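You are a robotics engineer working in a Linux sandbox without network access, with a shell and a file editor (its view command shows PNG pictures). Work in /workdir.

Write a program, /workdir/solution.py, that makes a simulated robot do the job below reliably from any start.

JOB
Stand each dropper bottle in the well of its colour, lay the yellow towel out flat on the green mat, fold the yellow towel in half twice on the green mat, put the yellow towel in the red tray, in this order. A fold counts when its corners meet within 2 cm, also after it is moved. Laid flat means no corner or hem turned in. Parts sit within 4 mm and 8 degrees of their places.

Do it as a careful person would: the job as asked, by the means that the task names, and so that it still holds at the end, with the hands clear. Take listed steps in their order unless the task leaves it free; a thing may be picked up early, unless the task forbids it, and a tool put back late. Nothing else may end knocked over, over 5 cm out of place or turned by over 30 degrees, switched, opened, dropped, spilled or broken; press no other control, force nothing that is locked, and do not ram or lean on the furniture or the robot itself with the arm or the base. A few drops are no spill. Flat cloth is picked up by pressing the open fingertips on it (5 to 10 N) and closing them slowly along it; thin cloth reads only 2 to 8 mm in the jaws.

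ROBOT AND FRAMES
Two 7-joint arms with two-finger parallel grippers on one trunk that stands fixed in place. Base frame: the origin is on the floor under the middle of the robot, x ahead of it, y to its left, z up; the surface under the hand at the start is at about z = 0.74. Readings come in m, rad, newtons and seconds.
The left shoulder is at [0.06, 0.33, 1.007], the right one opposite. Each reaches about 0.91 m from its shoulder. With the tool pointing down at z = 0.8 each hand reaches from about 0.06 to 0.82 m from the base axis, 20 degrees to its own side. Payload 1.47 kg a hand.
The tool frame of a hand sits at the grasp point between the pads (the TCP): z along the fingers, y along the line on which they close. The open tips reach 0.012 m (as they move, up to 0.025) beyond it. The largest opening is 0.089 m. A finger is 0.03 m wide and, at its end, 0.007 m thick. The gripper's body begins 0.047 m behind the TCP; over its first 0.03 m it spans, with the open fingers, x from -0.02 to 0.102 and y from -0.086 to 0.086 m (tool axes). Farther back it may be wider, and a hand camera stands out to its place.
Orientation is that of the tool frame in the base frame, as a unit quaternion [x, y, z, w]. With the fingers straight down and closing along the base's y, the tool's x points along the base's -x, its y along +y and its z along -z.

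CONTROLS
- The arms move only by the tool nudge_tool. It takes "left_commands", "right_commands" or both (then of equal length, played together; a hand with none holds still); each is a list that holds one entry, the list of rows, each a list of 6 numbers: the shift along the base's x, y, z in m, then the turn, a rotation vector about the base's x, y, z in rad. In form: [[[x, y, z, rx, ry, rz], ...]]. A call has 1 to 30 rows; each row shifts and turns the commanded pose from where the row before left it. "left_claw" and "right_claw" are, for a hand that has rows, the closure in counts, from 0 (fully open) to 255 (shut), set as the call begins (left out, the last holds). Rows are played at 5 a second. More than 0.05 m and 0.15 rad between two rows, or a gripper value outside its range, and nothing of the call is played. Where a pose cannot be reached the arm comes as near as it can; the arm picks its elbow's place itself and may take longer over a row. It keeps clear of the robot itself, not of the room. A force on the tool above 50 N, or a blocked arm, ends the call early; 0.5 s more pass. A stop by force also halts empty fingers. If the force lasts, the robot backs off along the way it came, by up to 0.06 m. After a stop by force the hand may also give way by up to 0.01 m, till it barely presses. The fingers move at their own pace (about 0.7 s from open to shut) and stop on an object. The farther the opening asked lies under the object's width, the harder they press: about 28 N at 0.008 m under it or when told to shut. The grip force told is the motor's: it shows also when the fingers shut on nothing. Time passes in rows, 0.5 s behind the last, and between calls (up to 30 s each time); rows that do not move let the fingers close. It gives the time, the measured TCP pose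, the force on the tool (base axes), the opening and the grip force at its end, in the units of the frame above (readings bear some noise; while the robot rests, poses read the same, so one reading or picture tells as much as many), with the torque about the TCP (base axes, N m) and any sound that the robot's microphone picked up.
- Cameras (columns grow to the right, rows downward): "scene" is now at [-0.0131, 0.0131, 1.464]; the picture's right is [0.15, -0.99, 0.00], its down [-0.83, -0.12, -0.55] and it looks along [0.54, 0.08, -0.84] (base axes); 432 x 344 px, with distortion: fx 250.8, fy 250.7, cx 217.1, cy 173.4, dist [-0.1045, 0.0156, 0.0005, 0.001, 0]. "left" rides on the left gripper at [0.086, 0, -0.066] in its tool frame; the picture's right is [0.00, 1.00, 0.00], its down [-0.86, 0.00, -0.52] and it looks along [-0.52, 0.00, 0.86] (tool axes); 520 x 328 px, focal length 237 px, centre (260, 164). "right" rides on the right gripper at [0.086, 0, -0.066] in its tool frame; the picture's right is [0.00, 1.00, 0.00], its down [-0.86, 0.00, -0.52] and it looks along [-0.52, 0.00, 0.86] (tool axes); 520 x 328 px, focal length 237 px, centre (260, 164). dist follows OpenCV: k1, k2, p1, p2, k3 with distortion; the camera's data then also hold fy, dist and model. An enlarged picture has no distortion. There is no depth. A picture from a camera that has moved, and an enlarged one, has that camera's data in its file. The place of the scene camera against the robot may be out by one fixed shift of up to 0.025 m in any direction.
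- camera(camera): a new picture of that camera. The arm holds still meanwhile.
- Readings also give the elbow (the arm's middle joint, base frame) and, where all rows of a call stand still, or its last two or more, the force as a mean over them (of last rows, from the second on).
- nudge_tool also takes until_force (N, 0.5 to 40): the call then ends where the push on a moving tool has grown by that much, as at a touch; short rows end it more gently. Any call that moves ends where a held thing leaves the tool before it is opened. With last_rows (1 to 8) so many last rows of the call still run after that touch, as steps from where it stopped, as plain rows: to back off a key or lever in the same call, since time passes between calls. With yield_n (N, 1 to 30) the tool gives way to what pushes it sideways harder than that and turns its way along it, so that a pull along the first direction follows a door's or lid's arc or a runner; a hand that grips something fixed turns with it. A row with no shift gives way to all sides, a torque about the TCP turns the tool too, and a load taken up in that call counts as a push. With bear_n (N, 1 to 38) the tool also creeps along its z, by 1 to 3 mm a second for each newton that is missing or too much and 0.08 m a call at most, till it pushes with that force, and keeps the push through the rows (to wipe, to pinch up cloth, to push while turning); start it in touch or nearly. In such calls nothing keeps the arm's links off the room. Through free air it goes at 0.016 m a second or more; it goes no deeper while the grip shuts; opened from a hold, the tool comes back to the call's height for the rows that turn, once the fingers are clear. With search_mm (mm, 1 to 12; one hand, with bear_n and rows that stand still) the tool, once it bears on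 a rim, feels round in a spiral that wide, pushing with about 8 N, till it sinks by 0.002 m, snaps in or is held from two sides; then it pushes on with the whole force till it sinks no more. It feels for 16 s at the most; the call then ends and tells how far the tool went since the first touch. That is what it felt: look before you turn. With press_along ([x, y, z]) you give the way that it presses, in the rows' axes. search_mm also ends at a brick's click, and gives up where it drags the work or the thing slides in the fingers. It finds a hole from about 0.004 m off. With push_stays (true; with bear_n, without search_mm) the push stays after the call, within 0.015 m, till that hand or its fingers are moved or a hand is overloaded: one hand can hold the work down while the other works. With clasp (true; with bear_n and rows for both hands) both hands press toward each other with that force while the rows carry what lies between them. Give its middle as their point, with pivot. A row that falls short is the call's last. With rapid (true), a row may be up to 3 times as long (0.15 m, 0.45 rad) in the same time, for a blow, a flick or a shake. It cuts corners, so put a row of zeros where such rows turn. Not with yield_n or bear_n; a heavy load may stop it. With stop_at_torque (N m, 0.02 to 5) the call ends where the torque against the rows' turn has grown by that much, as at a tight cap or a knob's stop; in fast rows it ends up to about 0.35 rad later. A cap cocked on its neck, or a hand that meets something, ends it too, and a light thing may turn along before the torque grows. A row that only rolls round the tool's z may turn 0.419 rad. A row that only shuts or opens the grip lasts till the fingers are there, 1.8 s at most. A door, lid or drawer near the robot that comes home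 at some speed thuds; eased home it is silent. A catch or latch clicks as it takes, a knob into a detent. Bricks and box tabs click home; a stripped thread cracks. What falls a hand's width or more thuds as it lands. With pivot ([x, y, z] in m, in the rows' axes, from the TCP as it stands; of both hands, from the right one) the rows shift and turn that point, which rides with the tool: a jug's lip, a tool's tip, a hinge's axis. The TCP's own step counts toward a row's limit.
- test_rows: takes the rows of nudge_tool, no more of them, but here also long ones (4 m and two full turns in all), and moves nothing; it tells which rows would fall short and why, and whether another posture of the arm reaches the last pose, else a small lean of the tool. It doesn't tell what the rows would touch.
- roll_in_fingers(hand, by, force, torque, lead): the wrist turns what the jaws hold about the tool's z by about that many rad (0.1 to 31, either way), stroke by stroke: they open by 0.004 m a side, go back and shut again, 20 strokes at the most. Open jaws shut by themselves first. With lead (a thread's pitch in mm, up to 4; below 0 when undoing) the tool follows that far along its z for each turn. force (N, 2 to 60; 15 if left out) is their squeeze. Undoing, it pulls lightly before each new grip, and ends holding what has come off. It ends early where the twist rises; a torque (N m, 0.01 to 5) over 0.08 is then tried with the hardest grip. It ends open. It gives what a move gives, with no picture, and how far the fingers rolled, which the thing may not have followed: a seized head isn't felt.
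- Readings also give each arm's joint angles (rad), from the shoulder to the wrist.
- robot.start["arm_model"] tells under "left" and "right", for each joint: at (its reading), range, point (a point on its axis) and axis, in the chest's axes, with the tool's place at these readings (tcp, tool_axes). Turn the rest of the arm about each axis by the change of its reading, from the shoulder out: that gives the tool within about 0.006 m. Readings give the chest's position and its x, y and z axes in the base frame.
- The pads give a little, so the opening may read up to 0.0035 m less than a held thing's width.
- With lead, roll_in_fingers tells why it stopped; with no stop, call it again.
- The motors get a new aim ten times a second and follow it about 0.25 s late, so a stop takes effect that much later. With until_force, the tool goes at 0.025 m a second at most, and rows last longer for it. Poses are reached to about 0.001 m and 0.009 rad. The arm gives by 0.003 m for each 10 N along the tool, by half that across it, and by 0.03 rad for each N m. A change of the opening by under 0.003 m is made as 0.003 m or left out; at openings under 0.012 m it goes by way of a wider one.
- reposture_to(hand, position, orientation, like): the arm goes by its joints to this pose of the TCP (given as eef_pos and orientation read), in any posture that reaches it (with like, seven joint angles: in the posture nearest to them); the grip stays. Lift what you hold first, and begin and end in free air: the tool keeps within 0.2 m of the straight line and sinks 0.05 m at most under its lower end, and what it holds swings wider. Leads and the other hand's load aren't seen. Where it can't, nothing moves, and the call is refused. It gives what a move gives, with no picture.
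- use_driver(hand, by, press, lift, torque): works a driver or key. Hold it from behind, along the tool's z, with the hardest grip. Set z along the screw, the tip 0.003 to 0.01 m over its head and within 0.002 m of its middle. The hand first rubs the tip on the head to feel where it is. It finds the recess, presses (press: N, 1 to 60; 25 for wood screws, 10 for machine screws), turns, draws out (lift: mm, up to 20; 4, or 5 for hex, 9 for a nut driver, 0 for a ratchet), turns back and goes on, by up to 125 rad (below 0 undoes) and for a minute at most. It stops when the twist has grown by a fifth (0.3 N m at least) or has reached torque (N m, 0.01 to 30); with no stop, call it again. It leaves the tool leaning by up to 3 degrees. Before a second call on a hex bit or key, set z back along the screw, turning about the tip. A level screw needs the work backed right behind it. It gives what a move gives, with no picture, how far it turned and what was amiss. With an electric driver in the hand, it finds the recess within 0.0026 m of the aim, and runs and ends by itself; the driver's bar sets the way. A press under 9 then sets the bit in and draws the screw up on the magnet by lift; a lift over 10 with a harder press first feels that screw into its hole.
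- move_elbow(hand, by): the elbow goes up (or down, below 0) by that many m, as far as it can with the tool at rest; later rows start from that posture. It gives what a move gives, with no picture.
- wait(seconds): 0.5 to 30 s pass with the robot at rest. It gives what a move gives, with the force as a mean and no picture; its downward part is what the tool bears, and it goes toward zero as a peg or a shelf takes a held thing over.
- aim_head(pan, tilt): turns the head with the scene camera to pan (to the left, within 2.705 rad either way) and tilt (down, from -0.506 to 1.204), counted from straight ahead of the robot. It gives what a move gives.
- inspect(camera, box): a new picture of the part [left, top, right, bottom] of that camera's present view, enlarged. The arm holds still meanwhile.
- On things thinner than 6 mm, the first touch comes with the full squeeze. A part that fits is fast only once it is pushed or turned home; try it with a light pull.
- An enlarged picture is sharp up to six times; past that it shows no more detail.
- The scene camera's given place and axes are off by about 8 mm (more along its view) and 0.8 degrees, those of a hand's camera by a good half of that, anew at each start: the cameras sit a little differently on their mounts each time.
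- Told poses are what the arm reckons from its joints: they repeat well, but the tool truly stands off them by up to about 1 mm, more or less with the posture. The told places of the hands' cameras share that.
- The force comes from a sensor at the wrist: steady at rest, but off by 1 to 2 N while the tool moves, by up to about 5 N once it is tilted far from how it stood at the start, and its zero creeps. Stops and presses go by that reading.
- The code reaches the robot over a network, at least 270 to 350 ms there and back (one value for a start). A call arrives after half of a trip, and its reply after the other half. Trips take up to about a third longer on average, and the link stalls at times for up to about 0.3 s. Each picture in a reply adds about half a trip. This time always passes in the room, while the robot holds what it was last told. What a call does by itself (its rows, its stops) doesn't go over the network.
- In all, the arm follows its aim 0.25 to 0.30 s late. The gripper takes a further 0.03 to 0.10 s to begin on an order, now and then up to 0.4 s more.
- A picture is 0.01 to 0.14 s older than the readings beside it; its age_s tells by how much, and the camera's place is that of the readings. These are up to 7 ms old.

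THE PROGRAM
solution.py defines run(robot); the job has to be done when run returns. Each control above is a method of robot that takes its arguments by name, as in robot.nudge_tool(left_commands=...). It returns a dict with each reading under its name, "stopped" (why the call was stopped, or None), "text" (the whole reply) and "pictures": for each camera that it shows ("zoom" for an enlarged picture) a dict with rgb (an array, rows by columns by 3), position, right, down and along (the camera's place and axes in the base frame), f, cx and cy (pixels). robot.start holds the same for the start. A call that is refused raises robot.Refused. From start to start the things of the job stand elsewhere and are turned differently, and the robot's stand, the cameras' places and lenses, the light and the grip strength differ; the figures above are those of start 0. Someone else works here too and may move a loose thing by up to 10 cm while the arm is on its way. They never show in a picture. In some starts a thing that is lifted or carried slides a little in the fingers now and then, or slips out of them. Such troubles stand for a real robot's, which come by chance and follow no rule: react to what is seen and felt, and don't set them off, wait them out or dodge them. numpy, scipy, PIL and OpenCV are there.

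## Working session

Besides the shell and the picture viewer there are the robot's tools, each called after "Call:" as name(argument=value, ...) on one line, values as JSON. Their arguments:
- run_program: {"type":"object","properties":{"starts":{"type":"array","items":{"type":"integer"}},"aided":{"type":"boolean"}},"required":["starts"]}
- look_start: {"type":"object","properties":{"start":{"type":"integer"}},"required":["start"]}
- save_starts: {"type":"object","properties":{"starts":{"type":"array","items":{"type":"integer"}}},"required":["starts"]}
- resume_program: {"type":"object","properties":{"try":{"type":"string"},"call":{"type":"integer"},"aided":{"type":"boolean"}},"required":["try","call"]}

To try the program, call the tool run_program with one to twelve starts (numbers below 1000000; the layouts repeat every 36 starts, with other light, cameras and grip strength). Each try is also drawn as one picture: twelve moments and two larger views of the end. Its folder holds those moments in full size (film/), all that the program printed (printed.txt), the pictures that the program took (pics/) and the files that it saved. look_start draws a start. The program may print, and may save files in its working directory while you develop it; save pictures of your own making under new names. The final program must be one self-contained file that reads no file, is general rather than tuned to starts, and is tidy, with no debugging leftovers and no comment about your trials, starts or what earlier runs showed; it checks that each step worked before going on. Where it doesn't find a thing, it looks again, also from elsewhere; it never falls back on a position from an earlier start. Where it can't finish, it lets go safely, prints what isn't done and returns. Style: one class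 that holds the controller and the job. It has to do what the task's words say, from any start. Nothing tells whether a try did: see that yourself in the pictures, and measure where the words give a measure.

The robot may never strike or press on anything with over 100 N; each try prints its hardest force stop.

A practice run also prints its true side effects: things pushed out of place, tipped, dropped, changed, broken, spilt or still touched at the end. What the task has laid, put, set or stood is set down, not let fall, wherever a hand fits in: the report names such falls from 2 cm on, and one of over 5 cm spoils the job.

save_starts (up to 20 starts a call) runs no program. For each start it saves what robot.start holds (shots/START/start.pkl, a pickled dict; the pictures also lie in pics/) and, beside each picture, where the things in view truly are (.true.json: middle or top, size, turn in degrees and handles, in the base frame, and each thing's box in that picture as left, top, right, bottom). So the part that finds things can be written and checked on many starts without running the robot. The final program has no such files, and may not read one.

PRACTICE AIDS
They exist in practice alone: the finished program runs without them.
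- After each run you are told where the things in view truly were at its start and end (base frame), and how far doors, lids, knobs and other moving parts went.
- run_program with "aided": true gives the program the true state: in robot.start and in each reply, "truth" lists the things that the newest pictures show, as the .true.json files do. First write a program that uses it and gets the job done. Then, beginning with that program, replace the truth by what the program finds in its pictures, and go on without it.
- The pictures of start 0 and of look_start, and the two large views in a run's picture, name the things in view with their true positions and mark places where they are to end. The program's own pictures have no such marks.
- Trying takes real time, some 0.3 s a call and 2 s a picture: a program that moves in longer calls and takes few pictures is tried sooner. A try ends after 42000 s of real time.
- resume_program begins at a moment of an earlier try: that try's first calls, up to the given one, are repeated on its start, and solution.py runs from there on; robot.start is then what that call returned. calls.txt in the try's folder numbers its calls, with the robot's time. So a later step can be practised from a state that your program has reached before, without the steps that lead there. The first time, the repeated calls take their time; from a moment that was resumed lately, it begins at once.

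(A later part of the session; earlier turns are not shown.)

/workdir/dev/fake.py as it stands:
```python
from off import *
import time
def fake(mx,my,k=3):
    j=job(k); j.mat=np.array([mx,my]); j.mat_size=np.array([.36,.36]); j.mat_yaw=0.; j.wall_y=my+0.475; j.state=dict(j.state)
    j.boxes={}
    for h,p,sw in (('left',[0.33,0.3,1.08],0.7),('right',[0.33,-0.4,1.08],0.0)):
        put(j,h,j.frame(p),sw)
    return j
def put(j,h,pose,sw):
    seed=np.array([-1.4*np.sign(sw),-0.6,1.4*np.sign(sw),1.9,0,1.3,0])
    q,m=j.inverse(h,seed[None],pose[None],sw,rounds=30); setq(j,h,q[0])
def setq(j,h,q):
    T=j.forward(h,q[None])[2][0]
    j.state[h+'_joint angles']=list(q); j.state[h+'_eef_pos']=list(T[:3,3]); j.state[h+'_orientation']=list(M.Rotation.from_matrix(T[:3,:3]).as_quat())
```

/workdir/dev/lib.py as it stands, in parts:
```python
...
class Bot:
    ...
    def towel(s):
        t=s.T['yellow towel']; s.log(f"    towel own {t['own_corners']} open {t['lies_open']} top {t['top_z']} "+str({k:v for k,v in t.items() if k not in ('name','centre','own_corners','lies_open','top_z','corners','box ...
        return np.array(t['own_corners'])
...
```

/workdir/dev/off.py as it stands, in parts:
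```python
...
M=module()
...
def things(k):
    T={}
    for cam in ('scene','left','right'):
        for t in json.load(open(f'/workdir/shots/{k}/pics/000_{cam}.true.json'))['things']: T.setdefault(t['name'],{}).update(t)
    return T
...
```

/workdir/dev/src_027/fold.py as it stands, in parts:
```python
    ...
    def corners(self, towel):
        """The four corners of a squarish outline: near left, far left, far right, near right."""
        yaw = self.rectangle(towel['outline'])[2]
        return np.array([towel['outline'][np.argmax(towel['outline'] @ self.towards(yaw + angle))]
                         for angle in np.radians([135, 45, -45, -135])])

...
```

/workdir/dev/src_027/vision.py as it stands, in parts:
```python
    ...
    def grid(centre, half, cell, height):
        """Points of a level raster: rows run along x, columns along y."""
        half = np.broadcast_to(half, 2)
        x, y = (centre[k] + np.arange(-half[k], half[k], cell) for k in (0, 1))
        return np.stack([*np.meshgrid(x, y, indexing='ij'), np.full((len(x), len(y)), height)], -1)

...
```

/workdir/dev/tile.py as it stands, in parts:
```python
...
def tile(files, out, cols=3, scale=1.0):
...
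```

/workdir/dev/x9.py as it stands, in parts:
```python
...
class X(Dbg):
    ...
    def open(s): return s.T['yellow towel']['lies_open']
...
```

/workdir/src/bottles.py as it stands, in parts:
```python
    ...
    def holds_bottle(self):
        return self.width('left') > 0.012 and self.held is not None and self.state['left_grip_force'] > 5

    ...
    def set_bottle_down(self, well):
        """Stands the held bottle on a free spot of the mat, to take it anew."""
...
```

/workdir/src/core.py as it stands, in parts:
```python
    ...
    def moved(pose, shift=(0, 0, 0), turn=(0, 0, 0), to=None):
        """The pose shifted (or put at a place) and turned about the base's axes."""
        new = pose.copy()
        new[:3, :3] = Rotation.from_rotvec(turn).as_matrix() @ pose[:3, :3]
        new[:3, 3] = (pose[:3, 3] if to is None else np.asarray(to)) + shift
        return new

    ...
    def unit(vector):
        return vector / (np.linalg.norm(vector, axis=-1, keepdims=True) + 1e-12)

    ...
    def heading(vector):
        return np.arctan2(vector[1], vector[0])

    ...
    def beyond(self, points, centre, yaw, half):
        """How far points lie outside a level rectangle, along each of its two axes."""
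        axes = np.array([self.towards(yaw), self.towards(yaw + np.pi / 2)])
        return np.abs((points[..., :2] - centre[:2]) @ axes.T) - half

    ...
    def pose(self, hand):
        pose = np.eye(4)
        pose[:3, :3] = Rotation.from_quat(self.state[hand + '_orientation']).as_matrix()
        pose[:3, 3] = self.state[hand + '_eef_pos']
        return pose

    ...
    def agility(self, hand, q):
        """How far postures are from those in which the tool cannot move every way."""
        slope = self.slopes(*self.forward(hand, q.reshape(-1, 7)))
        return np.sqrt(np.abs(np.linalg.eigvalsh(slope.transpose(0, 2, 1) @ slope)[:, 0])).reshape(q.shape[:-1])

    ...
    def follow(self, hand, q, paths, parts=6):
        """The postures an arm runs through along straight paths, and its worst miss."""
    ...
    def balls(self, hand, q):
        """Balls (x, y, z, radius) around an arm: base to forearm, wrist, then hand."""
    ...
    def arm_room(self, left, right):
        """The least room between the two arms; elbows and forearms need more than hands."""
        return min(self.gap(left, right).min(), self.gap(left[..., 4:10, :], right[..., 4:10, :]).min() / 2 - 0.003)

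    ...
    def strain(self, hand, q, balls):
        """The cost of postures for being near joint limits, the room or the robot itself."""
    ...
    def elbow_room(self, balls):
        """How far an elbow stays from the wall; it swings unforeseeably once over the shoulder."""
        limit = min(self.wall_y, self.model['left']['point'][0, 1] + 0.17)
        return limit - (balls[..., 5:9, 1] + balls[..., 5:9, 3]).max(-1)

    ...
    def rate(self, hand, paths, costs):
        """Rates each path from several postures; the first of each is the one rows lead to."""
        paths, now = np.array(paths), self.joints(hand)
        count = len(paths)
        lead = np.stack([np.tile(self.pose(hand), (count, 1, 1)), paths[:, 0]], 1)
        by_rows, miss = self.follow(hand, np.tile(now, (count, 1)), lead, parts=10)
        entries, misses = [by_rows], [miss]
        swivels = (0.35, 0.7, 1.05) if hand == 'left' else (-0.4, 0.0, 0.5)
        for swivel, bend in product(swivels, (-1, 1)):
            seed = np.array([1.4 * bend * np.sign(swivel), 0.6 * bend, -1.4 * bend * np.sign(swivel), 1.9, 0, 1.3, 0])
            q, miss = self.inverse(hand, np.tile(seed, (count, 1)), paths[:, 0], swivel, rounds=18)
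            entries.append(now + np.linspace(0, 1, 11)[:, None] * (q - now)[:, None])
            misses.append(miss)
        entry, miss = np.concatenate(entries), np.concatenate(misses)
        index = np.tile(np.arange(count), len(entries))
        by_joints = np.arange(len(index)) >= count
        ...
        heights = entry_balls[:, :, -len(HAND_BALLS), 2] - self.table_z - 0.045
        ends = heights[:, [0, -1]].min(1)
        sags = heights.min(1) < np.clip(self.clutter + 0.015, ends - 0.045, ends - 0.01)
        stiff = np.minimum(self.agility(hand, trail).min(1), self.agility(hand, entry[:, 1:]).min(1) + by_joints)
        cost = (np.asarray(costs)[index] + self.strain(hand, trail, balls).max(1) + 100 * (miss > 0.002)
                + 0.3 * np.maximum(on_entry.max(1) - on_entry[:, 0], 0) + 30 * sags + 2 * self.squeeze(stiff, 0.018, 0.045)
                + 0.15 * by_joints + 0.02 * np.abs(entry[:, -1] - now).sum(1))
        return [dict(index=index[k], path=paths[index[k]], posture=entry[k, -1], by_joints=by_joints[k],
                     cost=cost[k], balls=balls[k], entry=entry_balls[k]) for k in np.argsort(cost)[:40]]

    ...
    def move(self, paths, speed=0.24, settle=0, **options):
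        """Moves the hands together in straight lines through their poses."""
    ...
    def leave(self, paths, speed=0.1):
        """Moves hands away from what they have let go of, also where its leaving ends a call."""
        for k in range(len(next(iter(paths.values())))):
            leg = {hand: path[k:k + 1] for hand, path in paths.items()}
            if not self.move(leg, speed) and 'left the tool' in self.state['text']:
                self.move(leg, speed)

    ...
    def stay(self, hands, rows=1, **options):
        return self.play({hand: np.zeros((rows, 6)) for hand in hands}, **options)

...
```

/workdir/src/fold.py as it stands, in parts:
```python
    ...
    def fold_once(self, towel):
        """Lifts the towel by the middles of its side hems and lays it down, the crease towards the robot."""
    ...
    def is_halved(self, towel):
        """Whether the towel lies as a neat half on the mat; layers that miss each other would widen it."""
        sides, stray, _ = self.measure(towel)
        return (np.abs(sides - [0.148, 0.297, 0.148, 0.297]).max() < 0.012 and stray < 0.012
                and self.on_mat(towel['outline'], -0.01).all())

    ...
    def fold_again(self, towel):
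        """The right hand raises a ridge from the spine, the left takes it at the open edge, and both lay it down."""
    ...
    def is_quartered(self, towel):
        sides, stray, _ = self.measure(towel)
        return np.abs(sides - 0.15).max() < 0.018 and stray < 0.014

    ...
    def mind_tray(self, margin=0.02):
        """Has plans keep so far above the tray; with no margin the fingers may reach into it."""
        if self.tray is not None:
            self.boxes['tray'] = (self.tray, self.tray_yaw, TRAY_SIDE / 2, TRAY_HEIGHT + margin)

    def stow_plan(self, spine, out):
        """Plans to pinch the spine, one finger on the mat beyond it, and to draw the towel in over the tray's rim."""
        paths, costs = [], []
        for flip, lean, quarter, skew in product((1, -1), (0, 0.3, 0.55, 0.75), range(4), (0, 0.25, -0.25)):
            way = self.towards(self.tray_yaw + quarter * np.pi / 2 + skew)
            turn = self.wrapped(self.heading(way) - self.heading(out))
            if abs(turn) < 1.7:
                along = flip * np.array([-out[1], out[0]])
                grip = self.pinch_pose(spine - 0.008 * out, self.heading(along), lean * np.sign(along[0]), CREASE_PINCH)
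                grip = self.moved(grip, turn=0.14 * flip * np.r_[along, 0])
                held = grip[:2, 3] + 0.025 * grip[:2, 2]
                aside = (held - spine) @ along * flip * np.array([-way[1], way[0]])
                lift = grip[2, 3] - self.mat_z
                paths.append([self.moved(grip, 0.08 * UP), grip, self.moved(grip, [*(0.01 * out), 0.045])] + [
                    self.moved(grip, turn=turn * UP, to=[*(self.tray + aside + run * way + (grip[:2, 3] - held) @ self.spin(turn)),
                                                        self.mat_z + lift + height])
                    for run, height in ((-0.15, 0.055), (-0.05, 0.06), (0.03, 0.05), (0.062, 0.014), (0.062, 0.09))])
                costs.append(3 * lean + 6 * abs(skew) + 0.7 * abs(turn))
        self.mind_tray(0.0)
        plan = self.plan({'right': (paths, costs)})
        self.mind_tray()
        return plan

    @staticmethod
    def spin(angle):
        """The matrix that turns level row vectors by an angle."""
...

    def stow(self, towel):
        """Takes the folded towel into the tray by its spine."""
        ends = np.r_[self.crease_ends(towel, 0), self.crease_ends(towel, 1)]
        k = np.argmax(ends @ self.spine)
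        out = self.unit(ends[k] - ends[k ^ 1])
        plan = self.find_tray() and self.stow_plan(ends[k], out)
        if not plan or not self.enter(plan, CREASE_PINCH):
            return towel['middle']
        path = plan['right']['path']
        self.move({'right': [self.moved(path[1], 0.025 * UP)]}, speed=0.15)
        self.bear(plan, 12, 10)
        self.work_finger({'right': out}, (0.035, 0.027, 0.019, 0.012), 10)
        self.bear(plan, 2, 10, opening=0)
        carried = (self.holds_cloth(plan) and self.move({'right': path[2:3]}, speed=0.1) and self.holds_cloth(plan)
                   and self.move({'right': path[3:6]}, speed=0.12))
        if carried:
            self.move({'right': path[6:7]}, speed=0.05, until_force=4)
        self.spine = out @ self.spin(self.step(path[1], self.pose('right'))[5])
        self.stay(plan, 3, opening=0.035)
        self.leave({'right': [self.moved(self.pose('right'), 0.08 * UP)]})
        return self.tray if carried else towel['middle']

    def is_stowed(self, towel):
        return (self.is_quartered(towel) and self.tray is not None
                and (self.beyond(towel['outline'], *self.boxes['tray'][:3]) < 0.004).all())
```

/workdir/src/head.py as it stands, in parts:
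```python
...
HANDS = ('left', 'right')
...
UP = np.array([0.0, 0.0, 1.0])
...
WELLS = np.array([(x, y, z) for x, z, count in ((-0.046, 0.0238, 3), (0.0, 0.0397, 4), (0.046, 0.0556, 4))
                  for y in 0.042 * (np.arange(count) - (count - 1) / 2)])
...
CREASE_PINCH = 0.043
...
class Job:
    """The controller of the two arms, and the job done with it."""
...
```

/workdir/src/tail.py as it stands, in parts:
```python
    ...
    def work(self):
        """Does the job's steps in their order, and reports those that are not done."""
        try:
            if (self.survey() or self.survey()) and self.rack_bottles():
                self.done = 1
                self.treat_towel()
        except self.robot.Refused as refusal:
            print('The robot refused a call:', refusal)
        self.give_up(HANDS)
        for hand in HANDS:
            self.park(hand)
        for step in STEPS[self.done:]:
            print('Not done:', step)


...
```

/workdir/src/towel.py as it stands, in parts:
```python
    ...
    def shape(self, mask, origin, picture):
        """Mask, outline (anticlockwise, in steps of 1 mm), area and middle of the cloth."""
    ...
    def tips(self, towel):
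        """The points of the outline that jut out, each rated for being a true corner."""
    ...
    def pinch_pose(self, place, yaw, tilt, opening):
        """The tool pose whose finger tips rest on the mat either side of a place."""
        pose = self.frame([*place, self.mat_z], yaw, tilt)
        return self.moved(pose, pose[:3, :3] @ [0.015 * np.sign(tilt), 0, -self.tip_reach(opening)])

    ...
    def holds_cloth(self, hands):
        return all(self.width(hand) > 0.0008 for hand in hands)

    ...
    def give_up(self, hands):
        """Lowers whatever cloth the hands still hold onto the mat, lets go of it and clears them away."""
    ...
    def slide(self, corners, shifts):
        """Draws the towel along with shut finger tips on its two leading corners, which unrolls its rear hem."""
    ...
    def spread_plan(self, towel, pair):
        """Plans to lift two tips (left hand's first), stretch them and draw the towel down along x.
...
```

```bash
cd /workdir; python3 - <<'E'
p='/workdir/src/fold.py'; s=open(p).read()
def rep(a,b):
    global s
    assert s.count(a)==1,(s.count(a),a); s=s.replace(a,b)
def between(a,b,new):
    global s
    i=s.index(a); k=s.index(b,i) if b else len(s); s=s[:i]+new+s[k:]
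between("            if abs(turn) < 1.7:","        self.mind_tray(0.0)",'''            if abs(turn) < 1.7:
                along = np.array([-out[1], out[0], 0])
                grip = self.pinch_pose(spine - 0.008 * out, self.heading(flip * along), lean * np.sign(flip * along[0]), CREASE_PINCH)
                grip = self.moved(grip, turn=0.14 * along)
                offset = Rotation.from_rotvec(turn * UP).apply(grip[:3, 3] - [*spine, 0])
                paths.append([self.moved(grip, 0.08 * UP), grip, self.moved(grip, [*(0.01 * out), 0.045])] + [
                    self.moved(grip, offset, turn * UP, to=[*(self.tray + run * way), height])
                    for run, height in ((-0.145, 0.055), (-0.045, 0.06), (0.035, 0.05), (0.067, 0.014), (0.067, 0.09))])
                costs.append(3 * lean + 6 * abs(skew) + 0.7 * abs(turn))
''')
between("    @staticmethod\n    def spin","    def stow(self","")
between("        carried = (","    def is_stowed",'''        if not (self.holds_cloth(plan) and self.move({'right': path[2:3]}, speed=0.1) and self.holds_cloth(plan)
                and self.move({'right': path[3:6]}, speed=0.12)):
            self.give_up(plan)
            return towel['middle']
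        self.move({'right': path[6:7]}, speed=0.05, until_force=4)
        self.stay(plan, 3, opening=0.035)
        self.leave({'right': [self.moved(self.pose('right'), 0.08 * UP)]})
        self.spine = self.unit((path[5] - path[3])[:2, 3])
        return self.tray

''')
rep("stray < 0.012\n","stray < 0.011\n"); rep("stray < 0.014","stray < 0.01")
open(p,'w').write(s)
p='/workdir/src/tail.py'; s=open(p).read()
between("        except self.robot.Refused","        for hand in HANDS:",'''        except Exception as error:
            print('Stopped by', repr(error))
            if self.holds_bottle():
                self.set_bottle_down(len(WELLS) - 1)
            self.give_up(HANDS)
''')
open(p,'w').write(s)
E
cat > dev/tp.py <<'E'
from fake import *
from multiprocessing import Pool
def rect(j,c,sx,sy,yaw=0):
    pts=j.grid(c,[.3,.3],.001,0); m=(j.beyond(pts,np.array(c),yaw,np.array([sx,sy])/2)<0).all(-1); return j.shape(m,pts[0,0,:2],None)
def setup(k):
    T=things(k); m=np.round(np.array(T['green mat']['top'][:2]),3); j=fake(*m); j.front_x=m[0]-.228; j.clutter=.03
    j.stand=np.array([*(m+[.12,.275]),.74]); j.boxes['stand']=(j.stand,0,M.STAND_HALF,M.STAND_HEIGHT)
    t=T.get('red tray')
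    j.tray=np.array((t.get('top') or t['centre'])[:2]); j.tray_yaw=np.radians((t['yaw']+45)%90-45); j.mind_tray()
    j.rec=[]
    def plan(ch):
        t0=time.time(); p=M.Job.plan(j,ch); j.last=p
        j.rec.append('X' if p is None else '+'.join(f"{o['cost']:.1f}" for o in p.values())); return p
    j.plan=plan; j.enter=lambda *a: False; j.give_up=lambda *a: None; j.find_tray=lambda: True
    return j
def one(k):
    j=setup(k); m=j.mat; out=f"{k:2d} {m} "
    def tag(n):
        nonlocal out; out+=f" {n}:{','.join(j.rec)}"; j.rec=[]
    flat=rect(j,m,.296,.296); c=j.fold_once(flat); tag('f1')
    c=j.fold_again(rect(j,c,.147,.297)); tag('f2')
    j.stow(rect(j,c,.148,.152)); 
    if j.last:
        p=j.last['right']['path']; j.rec.append(f"lean{np.arcsin(abs(p[1][2,0])):.2f} way{np.degrees(j.heading((p[5]-p[3])[:2,3])):.0f}/{np.degrees(j.tray_yaw):.0f} x{j.tray[0]:.2f}")
    tag('stow')
    if len(sys.argv)>1:
      for way in (1,-1):
        cx=max(m[0]-.05,.39) if way>0 else np.clip(m[0]+.05,.5,.665-.4*m[1])
        t=rect(j,[cx,m[1]],.29,.296); C=j.corners(t); j.enter=lambda *a: False
        j.slide(C,np.tile([.06*way,0],(4,1))); j.rec=j.rec[:1]; tag(f'F{way}')
        sh=m-[cx+.06*way,m[1]]
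        if abs(sh[0])>.02: j.slide(C+[.06*way,0],np.tile(sh,(4,1))); j.rec=j.rec[:1]; tag('back')
        t=rect(j,[cx+.06*way,m[1]],.29,.296); tips=sorted(j.tips(t),key=lambda x:-way*x['place'][0])[:2]
        j.spread_plan(t,sorted(tips,key=lambda x:-x['place'][1])); tag('sp')
    return out
if __name__=='__main__':
    with Pool(2) as P:
        for l in P.map(one,range(36)): print(l)
E
cd dev; time OMP_NUM_THREADS=1 timeout 550 python3 tp.py all
```

```text
 0 [0.46  0.075]  f1:0.1+0.3 f2:0.9+0.9 stow:0.7,lean0.00 way-57/33 x0.70 F1:0.1+0.3 sp:0.1+0.8 F-1:0.1+0.5 sp:0.2+1.0
 1 [0.61  0.025]  f1:0.1+0.1 f2:2.0+0.4 stow:2.3,lean0.54 way-61/29 x0.79 F1:0.5+0.4 sp:1.0+0.1 F-1:0.1+0.1 sp:0.1+0.1
 2 [0.61  0.025]  f1:0.1+0.1 f2:2.0+0.4 stow:2.2,lean0.54 way-68/22 x0.80 F1:0.5+0.4 sp:1.0+0.1 F-1:0.1+0.1 sp:0.1+0.1
 3 [0.51  0.025]  f1:0.1+0.3 f2:2.0+0.4 stow:0.3,lean0.00 way-90/0 x0.65 F1:0.1+0.3 sp:0.1+0.8 F-1:0.1+0.2 sp:0.2+0.3
 4 [0.66  0.125]  f1:0.1+0.3 f2:1.8+0.9 stow:2.1,lean0.54 way-76/14 x0.84 F1:0.7+0.8 sp:5.6+5.4 F-1:0.1+0.2 back:0.7+0.7 sp:0.1+0.2
 5 [0.41  0.025]  f1:0.1+0.3 f2:0.4+0.9 stow:0.3,lean0.00 way-95/-5 x0.58 F1:0.1+0.3 back:0.5+0.5 sp:0.1+0.8 F-1:0.3+0.3 back:0.5+0.5 sp:0.5+0.9
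 6 [0.61  0.125]  f1:0.1+0.3 f2:1.8+0.9 stow:2.0,lean0.54 way-84/6 x0.81 F1:0.5+0.4 sp:1.4+0.9 F-1:0.1+0.2 back:0.5+0.4 sp:0.1+0.2
 7 [0.66  0.075]  f1:0.1+0.2 f2:1.9+0.9 stow:2.0,lean0.54 way-83/7 x0.82 F1:0.7+0.6 sp:6.0+5.4 F-1:0.1+0.2 back:0.5+0.6 sp:0.1+0.1
 8 [0.61  0.025]  f1:0.1+0.1 f2:2.0+0.4 stow:2.5,lean0.54 way-66/24 x0.84 F1:0.5+0.4 sp:1.0+0.1 F-1:0.1+0.1 sp:0.1+0.1
 9 [0.51  0.025]  f1:0.1+0.3 f2:2.0+0.4 stow:0.3,lean0.00 way-88/2 x0.71 F1:0.1+0.3 sp:0.1+0.8 F-1:0.1+0.2 sp:0.2+0.3
10 [0.51  0.025]  f1:0.1+0.3 f2:2.0+0.4 stow:0.4,lean0.00 way-97/-7 x0.66 F1:0.1+0.3 sp:0.1+0.8 F-1:0.1+0.2 sp:0.2+0.3
11 [0.56  0.075]  f1:0.1+0.2 f2:1.9+0.4 stow:0.5,lean0.00 way-75/15 x0.73 F1:0.4+0.1 sp:1.4+0.1 F-1:0.1+0.2 sp:0.1+0.1
12 [0.51  0.025]  f1:0.1+0.3 f2:2.0+0.4 stow:0.5,lean0.00 way-72/18 x0.70 F1:0.1+0.3 sp:0.1+0.8 F-1:0.1+0.2 sp:0.2+0.3
13 [0.66  0.075]  f1:0.1+0.2 f2:1.9+0.9 stow:3.2,lean0.74 way-72/18 x0.88 F1:0.7+0.6 sp:6.0+5.4 F-1:0.1+0.2 back:0.5+0.6 sp:0.1+0.1
14 [0.41  0.025]  f1:0.1+0.3 f2:0.4+0.9 stow:0.4,lean0.00 way-104/-14 x0.57 F1:0.1+0.3 back:0.5+0.5 sp:0.1+0.8 F-1:0.3+0.3 back:0.5+0.5 sp:0.5+0.9
15 [0.51  0.025]  f1:0.1+0.3 f2:2.0+0.4 stow:0.3,lean0.00 way-92/-2 x0.72 F1:0.1+0.3 sp:0.1+0.8 F-1:0.1+0.2 sp:0.2+0.3
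16 [0.61  0.075]  f1:0.1+0.2 f2:1.9+0.4 stow:1.2,lean0.30 way-79/11 x0.77 F1:0.5+0.4 sp:1.0+0.5 F-1:0.1+0.2 back:0.5+0.4 sp:0.1+0.1
17 [0.66  0.025]  f1:0.1+0.2 f2:1.8+0.4 stow:1.9,lean0.54 way-90/0 x0.84 F1:0.4+0.6 sp:X F-1:0.1+0.1 back:0.4+0.6 sp:0.1+0.1
18 [0.71  0.025]  f1:0.1+0.2 f2:X stow:3.1,lean0.74 way-82/8 x0.90 F1:0.7+1.1 sp:6.4+7.5 F-1:0.1+0.1 back:0.7+0.8 sp:0.1+0.1
19 [0.61  0.075]  f1:0.1+0.2 f2:1.9+0.4 stow:1.2,lean0.30 way-80/10 x0.81 F1:0.5+0.4 sp:1.0+0.5 F-1:0.1+0.2 back:0.5+0.4 sp:0.1+0.1
20 [0.61  0.075]  f1:0.1+0.2 f2:1.9+0.4 stow:1.1,lean0.30 way-88/2 x0.76 F1:0.5+0.4 sp:1.0+0.5 F-1:0.1+0.2 back:0.5+0.4 sp:0.1+0.1
21 [0.61  0.025]  f1:0.1+0.1 f2:2.0+0.4 stow:0.5,lean0.00 way-86/4 x0.76 F1:0.5+0.4 sp:1.0+0.1 F-1:0.1+0.1 sp:0.1+0.1
22 [0.61  0.075]  f1:0.1+0.2 f2:1.9+0.4 stow:2.5,lean0.54 way-116/-26 x0.79 F1:0.5+0.4 sp:1.0+0.5 F-1:0.1+0.2 back:0.5+0.4 sp:0.1+0.1
23 [0.66  0.025]  f1:0.1+0.2 f2:1.8+0.4 stow:2.2,lean0.54 way-72/18 x0.85 F1:0.4+0.6 sp:X F-1:0.1+0.1 back:0.4+0.6 sp:0.1+0.1
24 [0.51  0.125]  f1:0.1+0.4 f2:1.8+0.9 stow:1.9,lean0.30 way-57/33 x0.77 F1:0.3+0.1 sp:0.8+0.1 F-1:0.1+0.4 sp:0.1+0.6
25 [0.61  0.025]  f1:0.1+0.1 f2:2.0+0.4 stow:1.1,lean0.30 way-93/-3 x0.80 F1:0.5+0.4 sp:1.0+0.1 F-1:0.1+0.1 sp:0.1+0.1
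26 [0.61  0.025]  f1:0.1+0.1 f2:2.0+0.4 stow:1.1,lean0.30 way-97/-7 x0.79 F1:0.5+0.4 sp:1.0+0.1 F-1:0.1+0.1 sp:0.1+0.1
27 [0.56  0.075]  f1:0.1+0.2 f2:1.9+0.4 stow:0.3,lean0.00 way-89/1 x0.70 F1:0.4+0.1 sp:1.4+0.1 F-1:0.1+0.2 sp:0.1+0.1
28 [0.61  0.025]  f1:0.1+0.1 f2:2.0+0.4 stow:1.1,lean0.30 way-92/-2 x0.79 F1:0.5+0.4 sp:1.0+0.1 F-1:0.1+0.1 sp:0.1+0.1
29 [0.61  0.025]  f1:0.1+0.1 f2:2.0+0.4 stow:1.2,lean0.30 way-82/8 x0.76 F1:0.5+0.4 sp:1.0+0.1 F-1:0.1+0.1 sp:0.1+0.1
30 [0.56  0.025]  f1:0.1+0.1 f2:2.0+0.4 stow:1.4,lean0.30 way-65/25 x0.76 F1:0.4+0.1 sp:1.1+0.1 F-1:0.1+0.1 sp:0.1+0.2
31 [0.61  0.025]  f1:0.1+0.1 f2:2.0+0.4 stow:2.5,lean0.54 way-58/32 x0.82 F1:0.5+0.4 sp:1.0+0.1 F-1:0.1+0.1 sp:0.1+0.1
32 [0.51  0.025]  f1:0.1+0.3 f2:2.0+0.4 stow:1.3,lean0.30 way-69/21 x0.75 F1:0.1+0.3 sp:0.1+0.8 F-1:0.1+0.2 sp:0.2+0.3
33 [0.66  0.025]  f1:0.1+0.2 f2:1.8+0.4 stow:1.1,lean0.30 way-84/6 x0.82 F1:0.4+0.6 sp:X F-1:0.1+0.1 back:0.4+0.6 sp:0.1+0.1
34 [0.56  0.075]  f1:0.1+0.2 f2:1.9+0.4 stow:2.2,lean0.54 way-67/23 x0.80 F1:0.4+0.1 sp:1.4+0.1 F-1:0.1+0.2 sp:0.1+0.1
35 [0.61  0.025]  f1:0.1+0.1 f2:2.0+0.4 stow:2.3,lean0.54 way-64/26 x0.82 F1:0.5+0.4 sp:1.0+0.1 F-1:0.1+0.1 sp:0.1+0.1
real	2m11.724s
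user	3m55.923s
sys	0m1.335s
```

```bash
cd /workdir/dev; cat > tq.py <<'E'
from tp import *
def detail(j,hand,paths,costs,n=2):
    R=j.rate(hand,paths,costs)
    for o in R[:n]:
        tr,miss=j.follow(hand,o['posture'][None],o['path'][None]); b=j.balls(hand,tr); st=j.strain(hand,tr,b)[0]; k=st.argmax(); q=tr[0,k]
        lo,hi=j.model[hand]['range'].T
        print(f"  {hand} idx {o['index']} cost {o['cost']:.1f} base {costs[o['index']]:.1f} miss {miss[0]:.4f} strain {st.max():.1f}@{k/6:.1f} lim {np.minimum(q-lo,hi-q).min():.2f}(j{np.minimum(q-lo,hi-q).argmin()+1}) q4 {tr[0,:,3].min():.2f} elbow {j.elbow_room(b).min():.3f} agil {j.agility(hand,tr).min():.3f} byj {o['by_joints']} lean {[round(float(np.arccos(-p[2,2])),2) for p in o['path']]}")
    return R
if __name__=='__main__':
  for k in (18,1,4,5):
    j=setup(k); m=j.mat
    c=j.fold_once(rect(j,m,.296,.296))
    def plan(ch):
        R={h:detail(j,h,*ch[h]) for h in ch}; p=M.Job.plan(j,ch)
        if all(R.values()): print('  room',j.arm_room(R['left'][0]['balls'],R['right'][0]['balls']), p and (j.arm_room(p['left']['balls'],p['right']['balls']),[(o['index'],o['cost']) for o in p.values()]))
        return p
    j.plan=plan; print(k,m); j.fold_again(rect(j,c,.147,.297))
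E
python3 tq.py
```

```text
18 [0.71  0.025]
  left idx 2 cost 1.4 base 1.0 miss 0.0000 strain 0.0@10.0 lim 0.68(j3) q4 0.90 elbow 0.183 agil 0.050 byj True lean [0.15, 0.15, 0.15, 0.15, 0.15, 0.15, 0.15, 0.15, 0.15, 0.15, 0.24, 0.29, 0.48]
  left idx 2 cost 1.4 base 1.0 miss 0.0000 strain 0.0@0.0 lim 0.80(j2) q4 0.87 elbow 0.248 agil 0.051 byj True lean [0.15, 0.15, 0.15, 0.15, 0.15, 0.15, 0.15, 0.15, 0.15, 0.15, 0.24, 0.29, 0.48]
  right idx 0 cost 0.1 base 0.0 miss 0.0000 strain 0.0@0.0 lim 1.21(j4) q4 1.09 elbow 0.457 agil 0.068 byj False lean [0.45, 0.45, 0.45, 0.45, 0.45, 0.45, 0.45, 0.45, 0.45, 0.45, 0.45, 0.45, 0.45]
  right idx 4 cost 0.1 base 0.0 miss 0.0000 strain 0.0@0.0 lim 1.23(j4) q4 1.07 elbow 0.465 agil 0.056 byj False lean [0.45, 0.45, 0.45, 0.45, 0.45, 0.45, 0.45, 0.45, 0.45, 0.45, 0.45, 0.45, 0.45]
  room -0.052199266597386704 None
1 [0.61  0.025]
  left idx 0 cost 0.1 base 0.0 miss 0.0000 strain 0.0@10.0 lim 0.68(j3) q4 1.07 elbow 0.177 agil 0.065 byj False lean [0.0, 0.0, 0.0, 0.0, 0.0, 0.0, 0.0, 0.0, 0.0, 0.0, 0.0, 0.05, 0.2]
  left idx 0 cost 0.3 base 0.0 miss 0.0000 strain 0.0@10.0 lim 0.75(j3) q4 1.06 elbow 0.192 agil 0.065 byj True lean [0.0, 0.0, 0.0, 0.0, 0.0, 0.0, 0.0, 0.0, 0.0, 0.0, 0.0, 0.05, 0.2]
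  right idx 0 cost 0.2 base 0.0 miss 0.0000 strain 0.0@12.0 lim 0.62(j4) q4 1.38 elbow 0.462 agil 0.057 byj False lean [0.45, 0.45, 0.45, 0.45, 0.45, 0.45, 0.45, 0.45, 0.45, 0.45, 0.45, 0.45, 0.45]
  right idx 0 cost 0.3 base 0.0 miss 0.0000 strain 0.0@12.0 lim 0.64(j4) q4 1.41 elbow 0.446 agil 0.055 byj True lean [0.45, 0.45, 0.45, 0.45, 0.45, 0.45, 0.45, 0.45, 0.45, 0.45, 0.45, 0.45, 0.45]
  room -0.04674917528833839 (np.float64(0.014181472164123361), [(np.int64(3), np.float64(1.9937418016858768)), (np.int64(0), np.float64(0.3925689430159231))])
4 [0.66  0.125]
  left idx 0 cost 0.3 base 0.0 miss 0.0000 strain 0.0@0.0 lim 0.83(j1) q4 1.06 elbow 0.183 agil 0.065 byj True lean [0.0, 0.0, 0.0, 0.0, 0.0, 0.0, 0.0, 0.0, 0.0, 0.0, 0.0, 0.0, 0.2]
  left idx 0 cost 0.3 base 0.0 miss 0.0000 strain 0.0@0.0 lim 0.91(j2) q4 1.04 elbow 0.253 agil 0.066 byj True lean [0.0, 0.0, 0.0, 0.0, 0.0, 0.0, 0.0, 0.0, 0.0, 0.0, 0.0, 0.0, 0.2]
  right idx 0 cost 0.1 base 0.0 miss 0.0000 strain 0.0@0.0 lim 1.40(j4) q4 1.10 elbow 0.434 agil 0.069 byj False lean [0.45, 0.45, 0.45, 0.45, 0.45, 0.45, 0.45, 0.48, 0.45, 0.45, 0.45, 0.45, 0.45]
  right idx 4 cost 0.2 base 0.0 miss 0.0000 strain 0.0@0.0 lim 1.37(j2) q4 1.09 elbow 0.439 agil 0.040 byj False lean [0.45, 0.45, 0.45, 0.45, 0.45, 0.45, 0.45, 0.48, 0.45, 0.45, 0.45, 0.45, 0.45]
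  room -0.06055810411491198 (np.float64(0.019543536037266426), [(np.int64(3), np.float64(1.8306626773708756)), (np.int64(1), np.float64(0.919874547234126))])
5 [0.41  0.025]
  left idx 0 cost 0.1 base 0.0 miss 0.0000 strain 0.0@10.0 lim 0.72(j3) q4 1.04 elbow 0.153 agil 0.061 byj False lean [0.0, 0.0, 0.0, 0.0, 0.0, 0.0, 0.0, 0.0, 0.0, 0.0, 0.0, 0.0, 0.0]
  left idx 0 cost 0.2 base 0.0 miss 0.0000 strain 0.0@0.0 lim 1.02(j3) q4 1.03 elbow 0.191 agil 0.061 byj True lean [0.0, 0.0, 0.0, 0.0, 0.0, 0.0, 0.0, 0.0, 0.0, 0.0, 0.0, 0.0, 0.0]
  right idx 0 cost 0.3 base 0.0 miss 0.0000 strain 0.2@12.0 lim 0.47(j4) q4 1.54 elbow 0.465 agil 0.050 byj False lean [0.45, 0.45, 0.45, 0.45, 0.45, 0.45, 0.45, 0.45, 0.45, 0.45, 0.45, 0.45, 0.45]
  right idx 4 cost 0.4 base 0.0 miss 0.0000 strain 0.2@12.0 lim 0.47(j4) q4 1.59 elbow 0.406 agil 0.046 byj False lean [0.45, 0.45, 0.45, 0.45, 0.45, 0.45, 0.45, 0.45, 0.45, 0.45, 0.45, 0.45, 0.45]
  room -0.02533780910274843 (np.float64(0.0048930088211472725), [(np.int64(0), np.float64(0.44619392156434995)), (np.int64(1), np.float64(0.9345622516509426))])
```

```bash
cd /workdir/dev; cat > tq2.py <<'E'
from tp import *
for k in (18,1,6):
    j=setup(k); m=j.mat
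    c=j.fold_once(rect(j,m,.296,.296))
    def plan(ch):
        R={h:[o for o in j.rate(h,*ch[h]) if o['cost']<25] for h in ch}; rows=[]
        for a in R['left']:
            for b in R['right']:
                A,B=a['balls'][:,:,None],b['balls'][:,None]; g=np.linalg.norm(A[...,:3]-B[...,:3],axis=-1)-A[...,3]-B[...,3]
                t,i,l=np.unravel_index(g.argmin(),g.shape); rows.append((a['index'],round(j.arm_room(a['balls'],b['balls']),3),round(g.min(),3),b['index'],round(a['cost'],1),round(b['cost'],1),round(t/6,1),i,l))
        for idx in range(6):
            r=sorted([x for x in rows if x[0]==idx],key=lambda x:-x[1]+0.005*(x[4]+x[5]))[:2]
            for x in r: print('   ',*x)
    j.plan=plan; print(k,m); j.fold_again(rect(j,c,.147,.297))
E
python3 tq2.py
```

```text
18 [0.71  0.025]
    2 -0.017 -0.017 3 1.4 1.6 6.8 8 12
    2 -0.017 -0.017 3 1.4 1.8 6.8 8 12
1 [0.61  0.025]
    0 0.014 0.014 3 0.4 2.0 7.0 8 12
    0 0.014 0.014 3 0.4 2.2 7.0 8 12
    1 0.029 0.029 3 0.9 2.0 6.8 8 12
    1 0.029 0.029 3 0.9 2.2 6.8 8 12
    2 0.003 0.003 3 1.4 1.7 7.0 8 12
    2 0.003 0.003 3 1.4 1.8 7.0 8 12
6 [0.61  0.125]
    0 -0.001 -0.001 3 0.4 1.8 7.0 8 10
    0 -0.001 -0.001 3 0.4 1.8 7.0 8 10
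    1 0.008 0.008 7 0.9 1.8 11.0 20 21
    1 0.002 0.002 1 0.9 0.8 6.7 8 12
    2 -0.0 -0.0 3 1.4 1.8 7.0 8 10
    2 -0.0 -0.0 3 1.4 1.8 7.0 8 10
```

```bash
cd /workdir; sed -i "s/swivels = (0.35, 0.7, 1.05) if hand == 'left'/swivels = (-0.3, 0.0, 0.35, 0.7, 1.05) if hand == 'left'/" src/core.py; sed -i "s/for k in np.argsort(cost)\[:40\]/for k in np.argsort(cost)[:60]/" src/core.py; cd dev; python3 tq2.py
```

```text
18 [0.71  0.025]
    2 0.02 0.02 3 1.7 1.6 7.0 8 12
    2 0.02 0.02 3 1.7 1.8 7.0 8 12
1 [0.61  0.025]
    0 0.046 0.046 3 0.8 1.7 4.5 20 20
    0 0.046 0.046 3 0.8 1.8 4.5 20 20
    1 0.049 0.049 3 1.1 1.7 11.0 20 20
    1 0.049 0.049 3 1.1 1.8 11.0 20 20
    2 0.033 0.033 3 1.9 1.7 7.0 11 20
    2 0.033 0.033 3 1.9 1.8 7.0 11 20
    3 0.011 0.011 3 1.4 1.7 11.0 21 14
    3 0.011 0.011 3 1.4 1.8 11.0 21 14
    4 0.015 0.015 3 1.9 1.7 11.0 21 14
    4 0.015 0.015 3 1.9 1.8 11.0 21 14
6 [0.61  0.125]
    0 0.025 0.025 3 0.3 1.8 7.0 8 12
    0 0.025 0.025 3 0.3 1.8 7.0 8 12
    1 0.052 0.052 3 1.8 1.6 7.0 8 12
    1 0.052 0.052 3 1.8 1.8 7.0 8 12
    2 0.014 0.014 3 1.4 1.6 7.0 8 12
    2 0.014 0.014 3 1.4 1.6 7.0 8 12
    4 0.024 0.024 3 2.7 1.6 4.2 21 20
    4 0.024 0.024 3 2.7 1.8 4.2 21 20
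```

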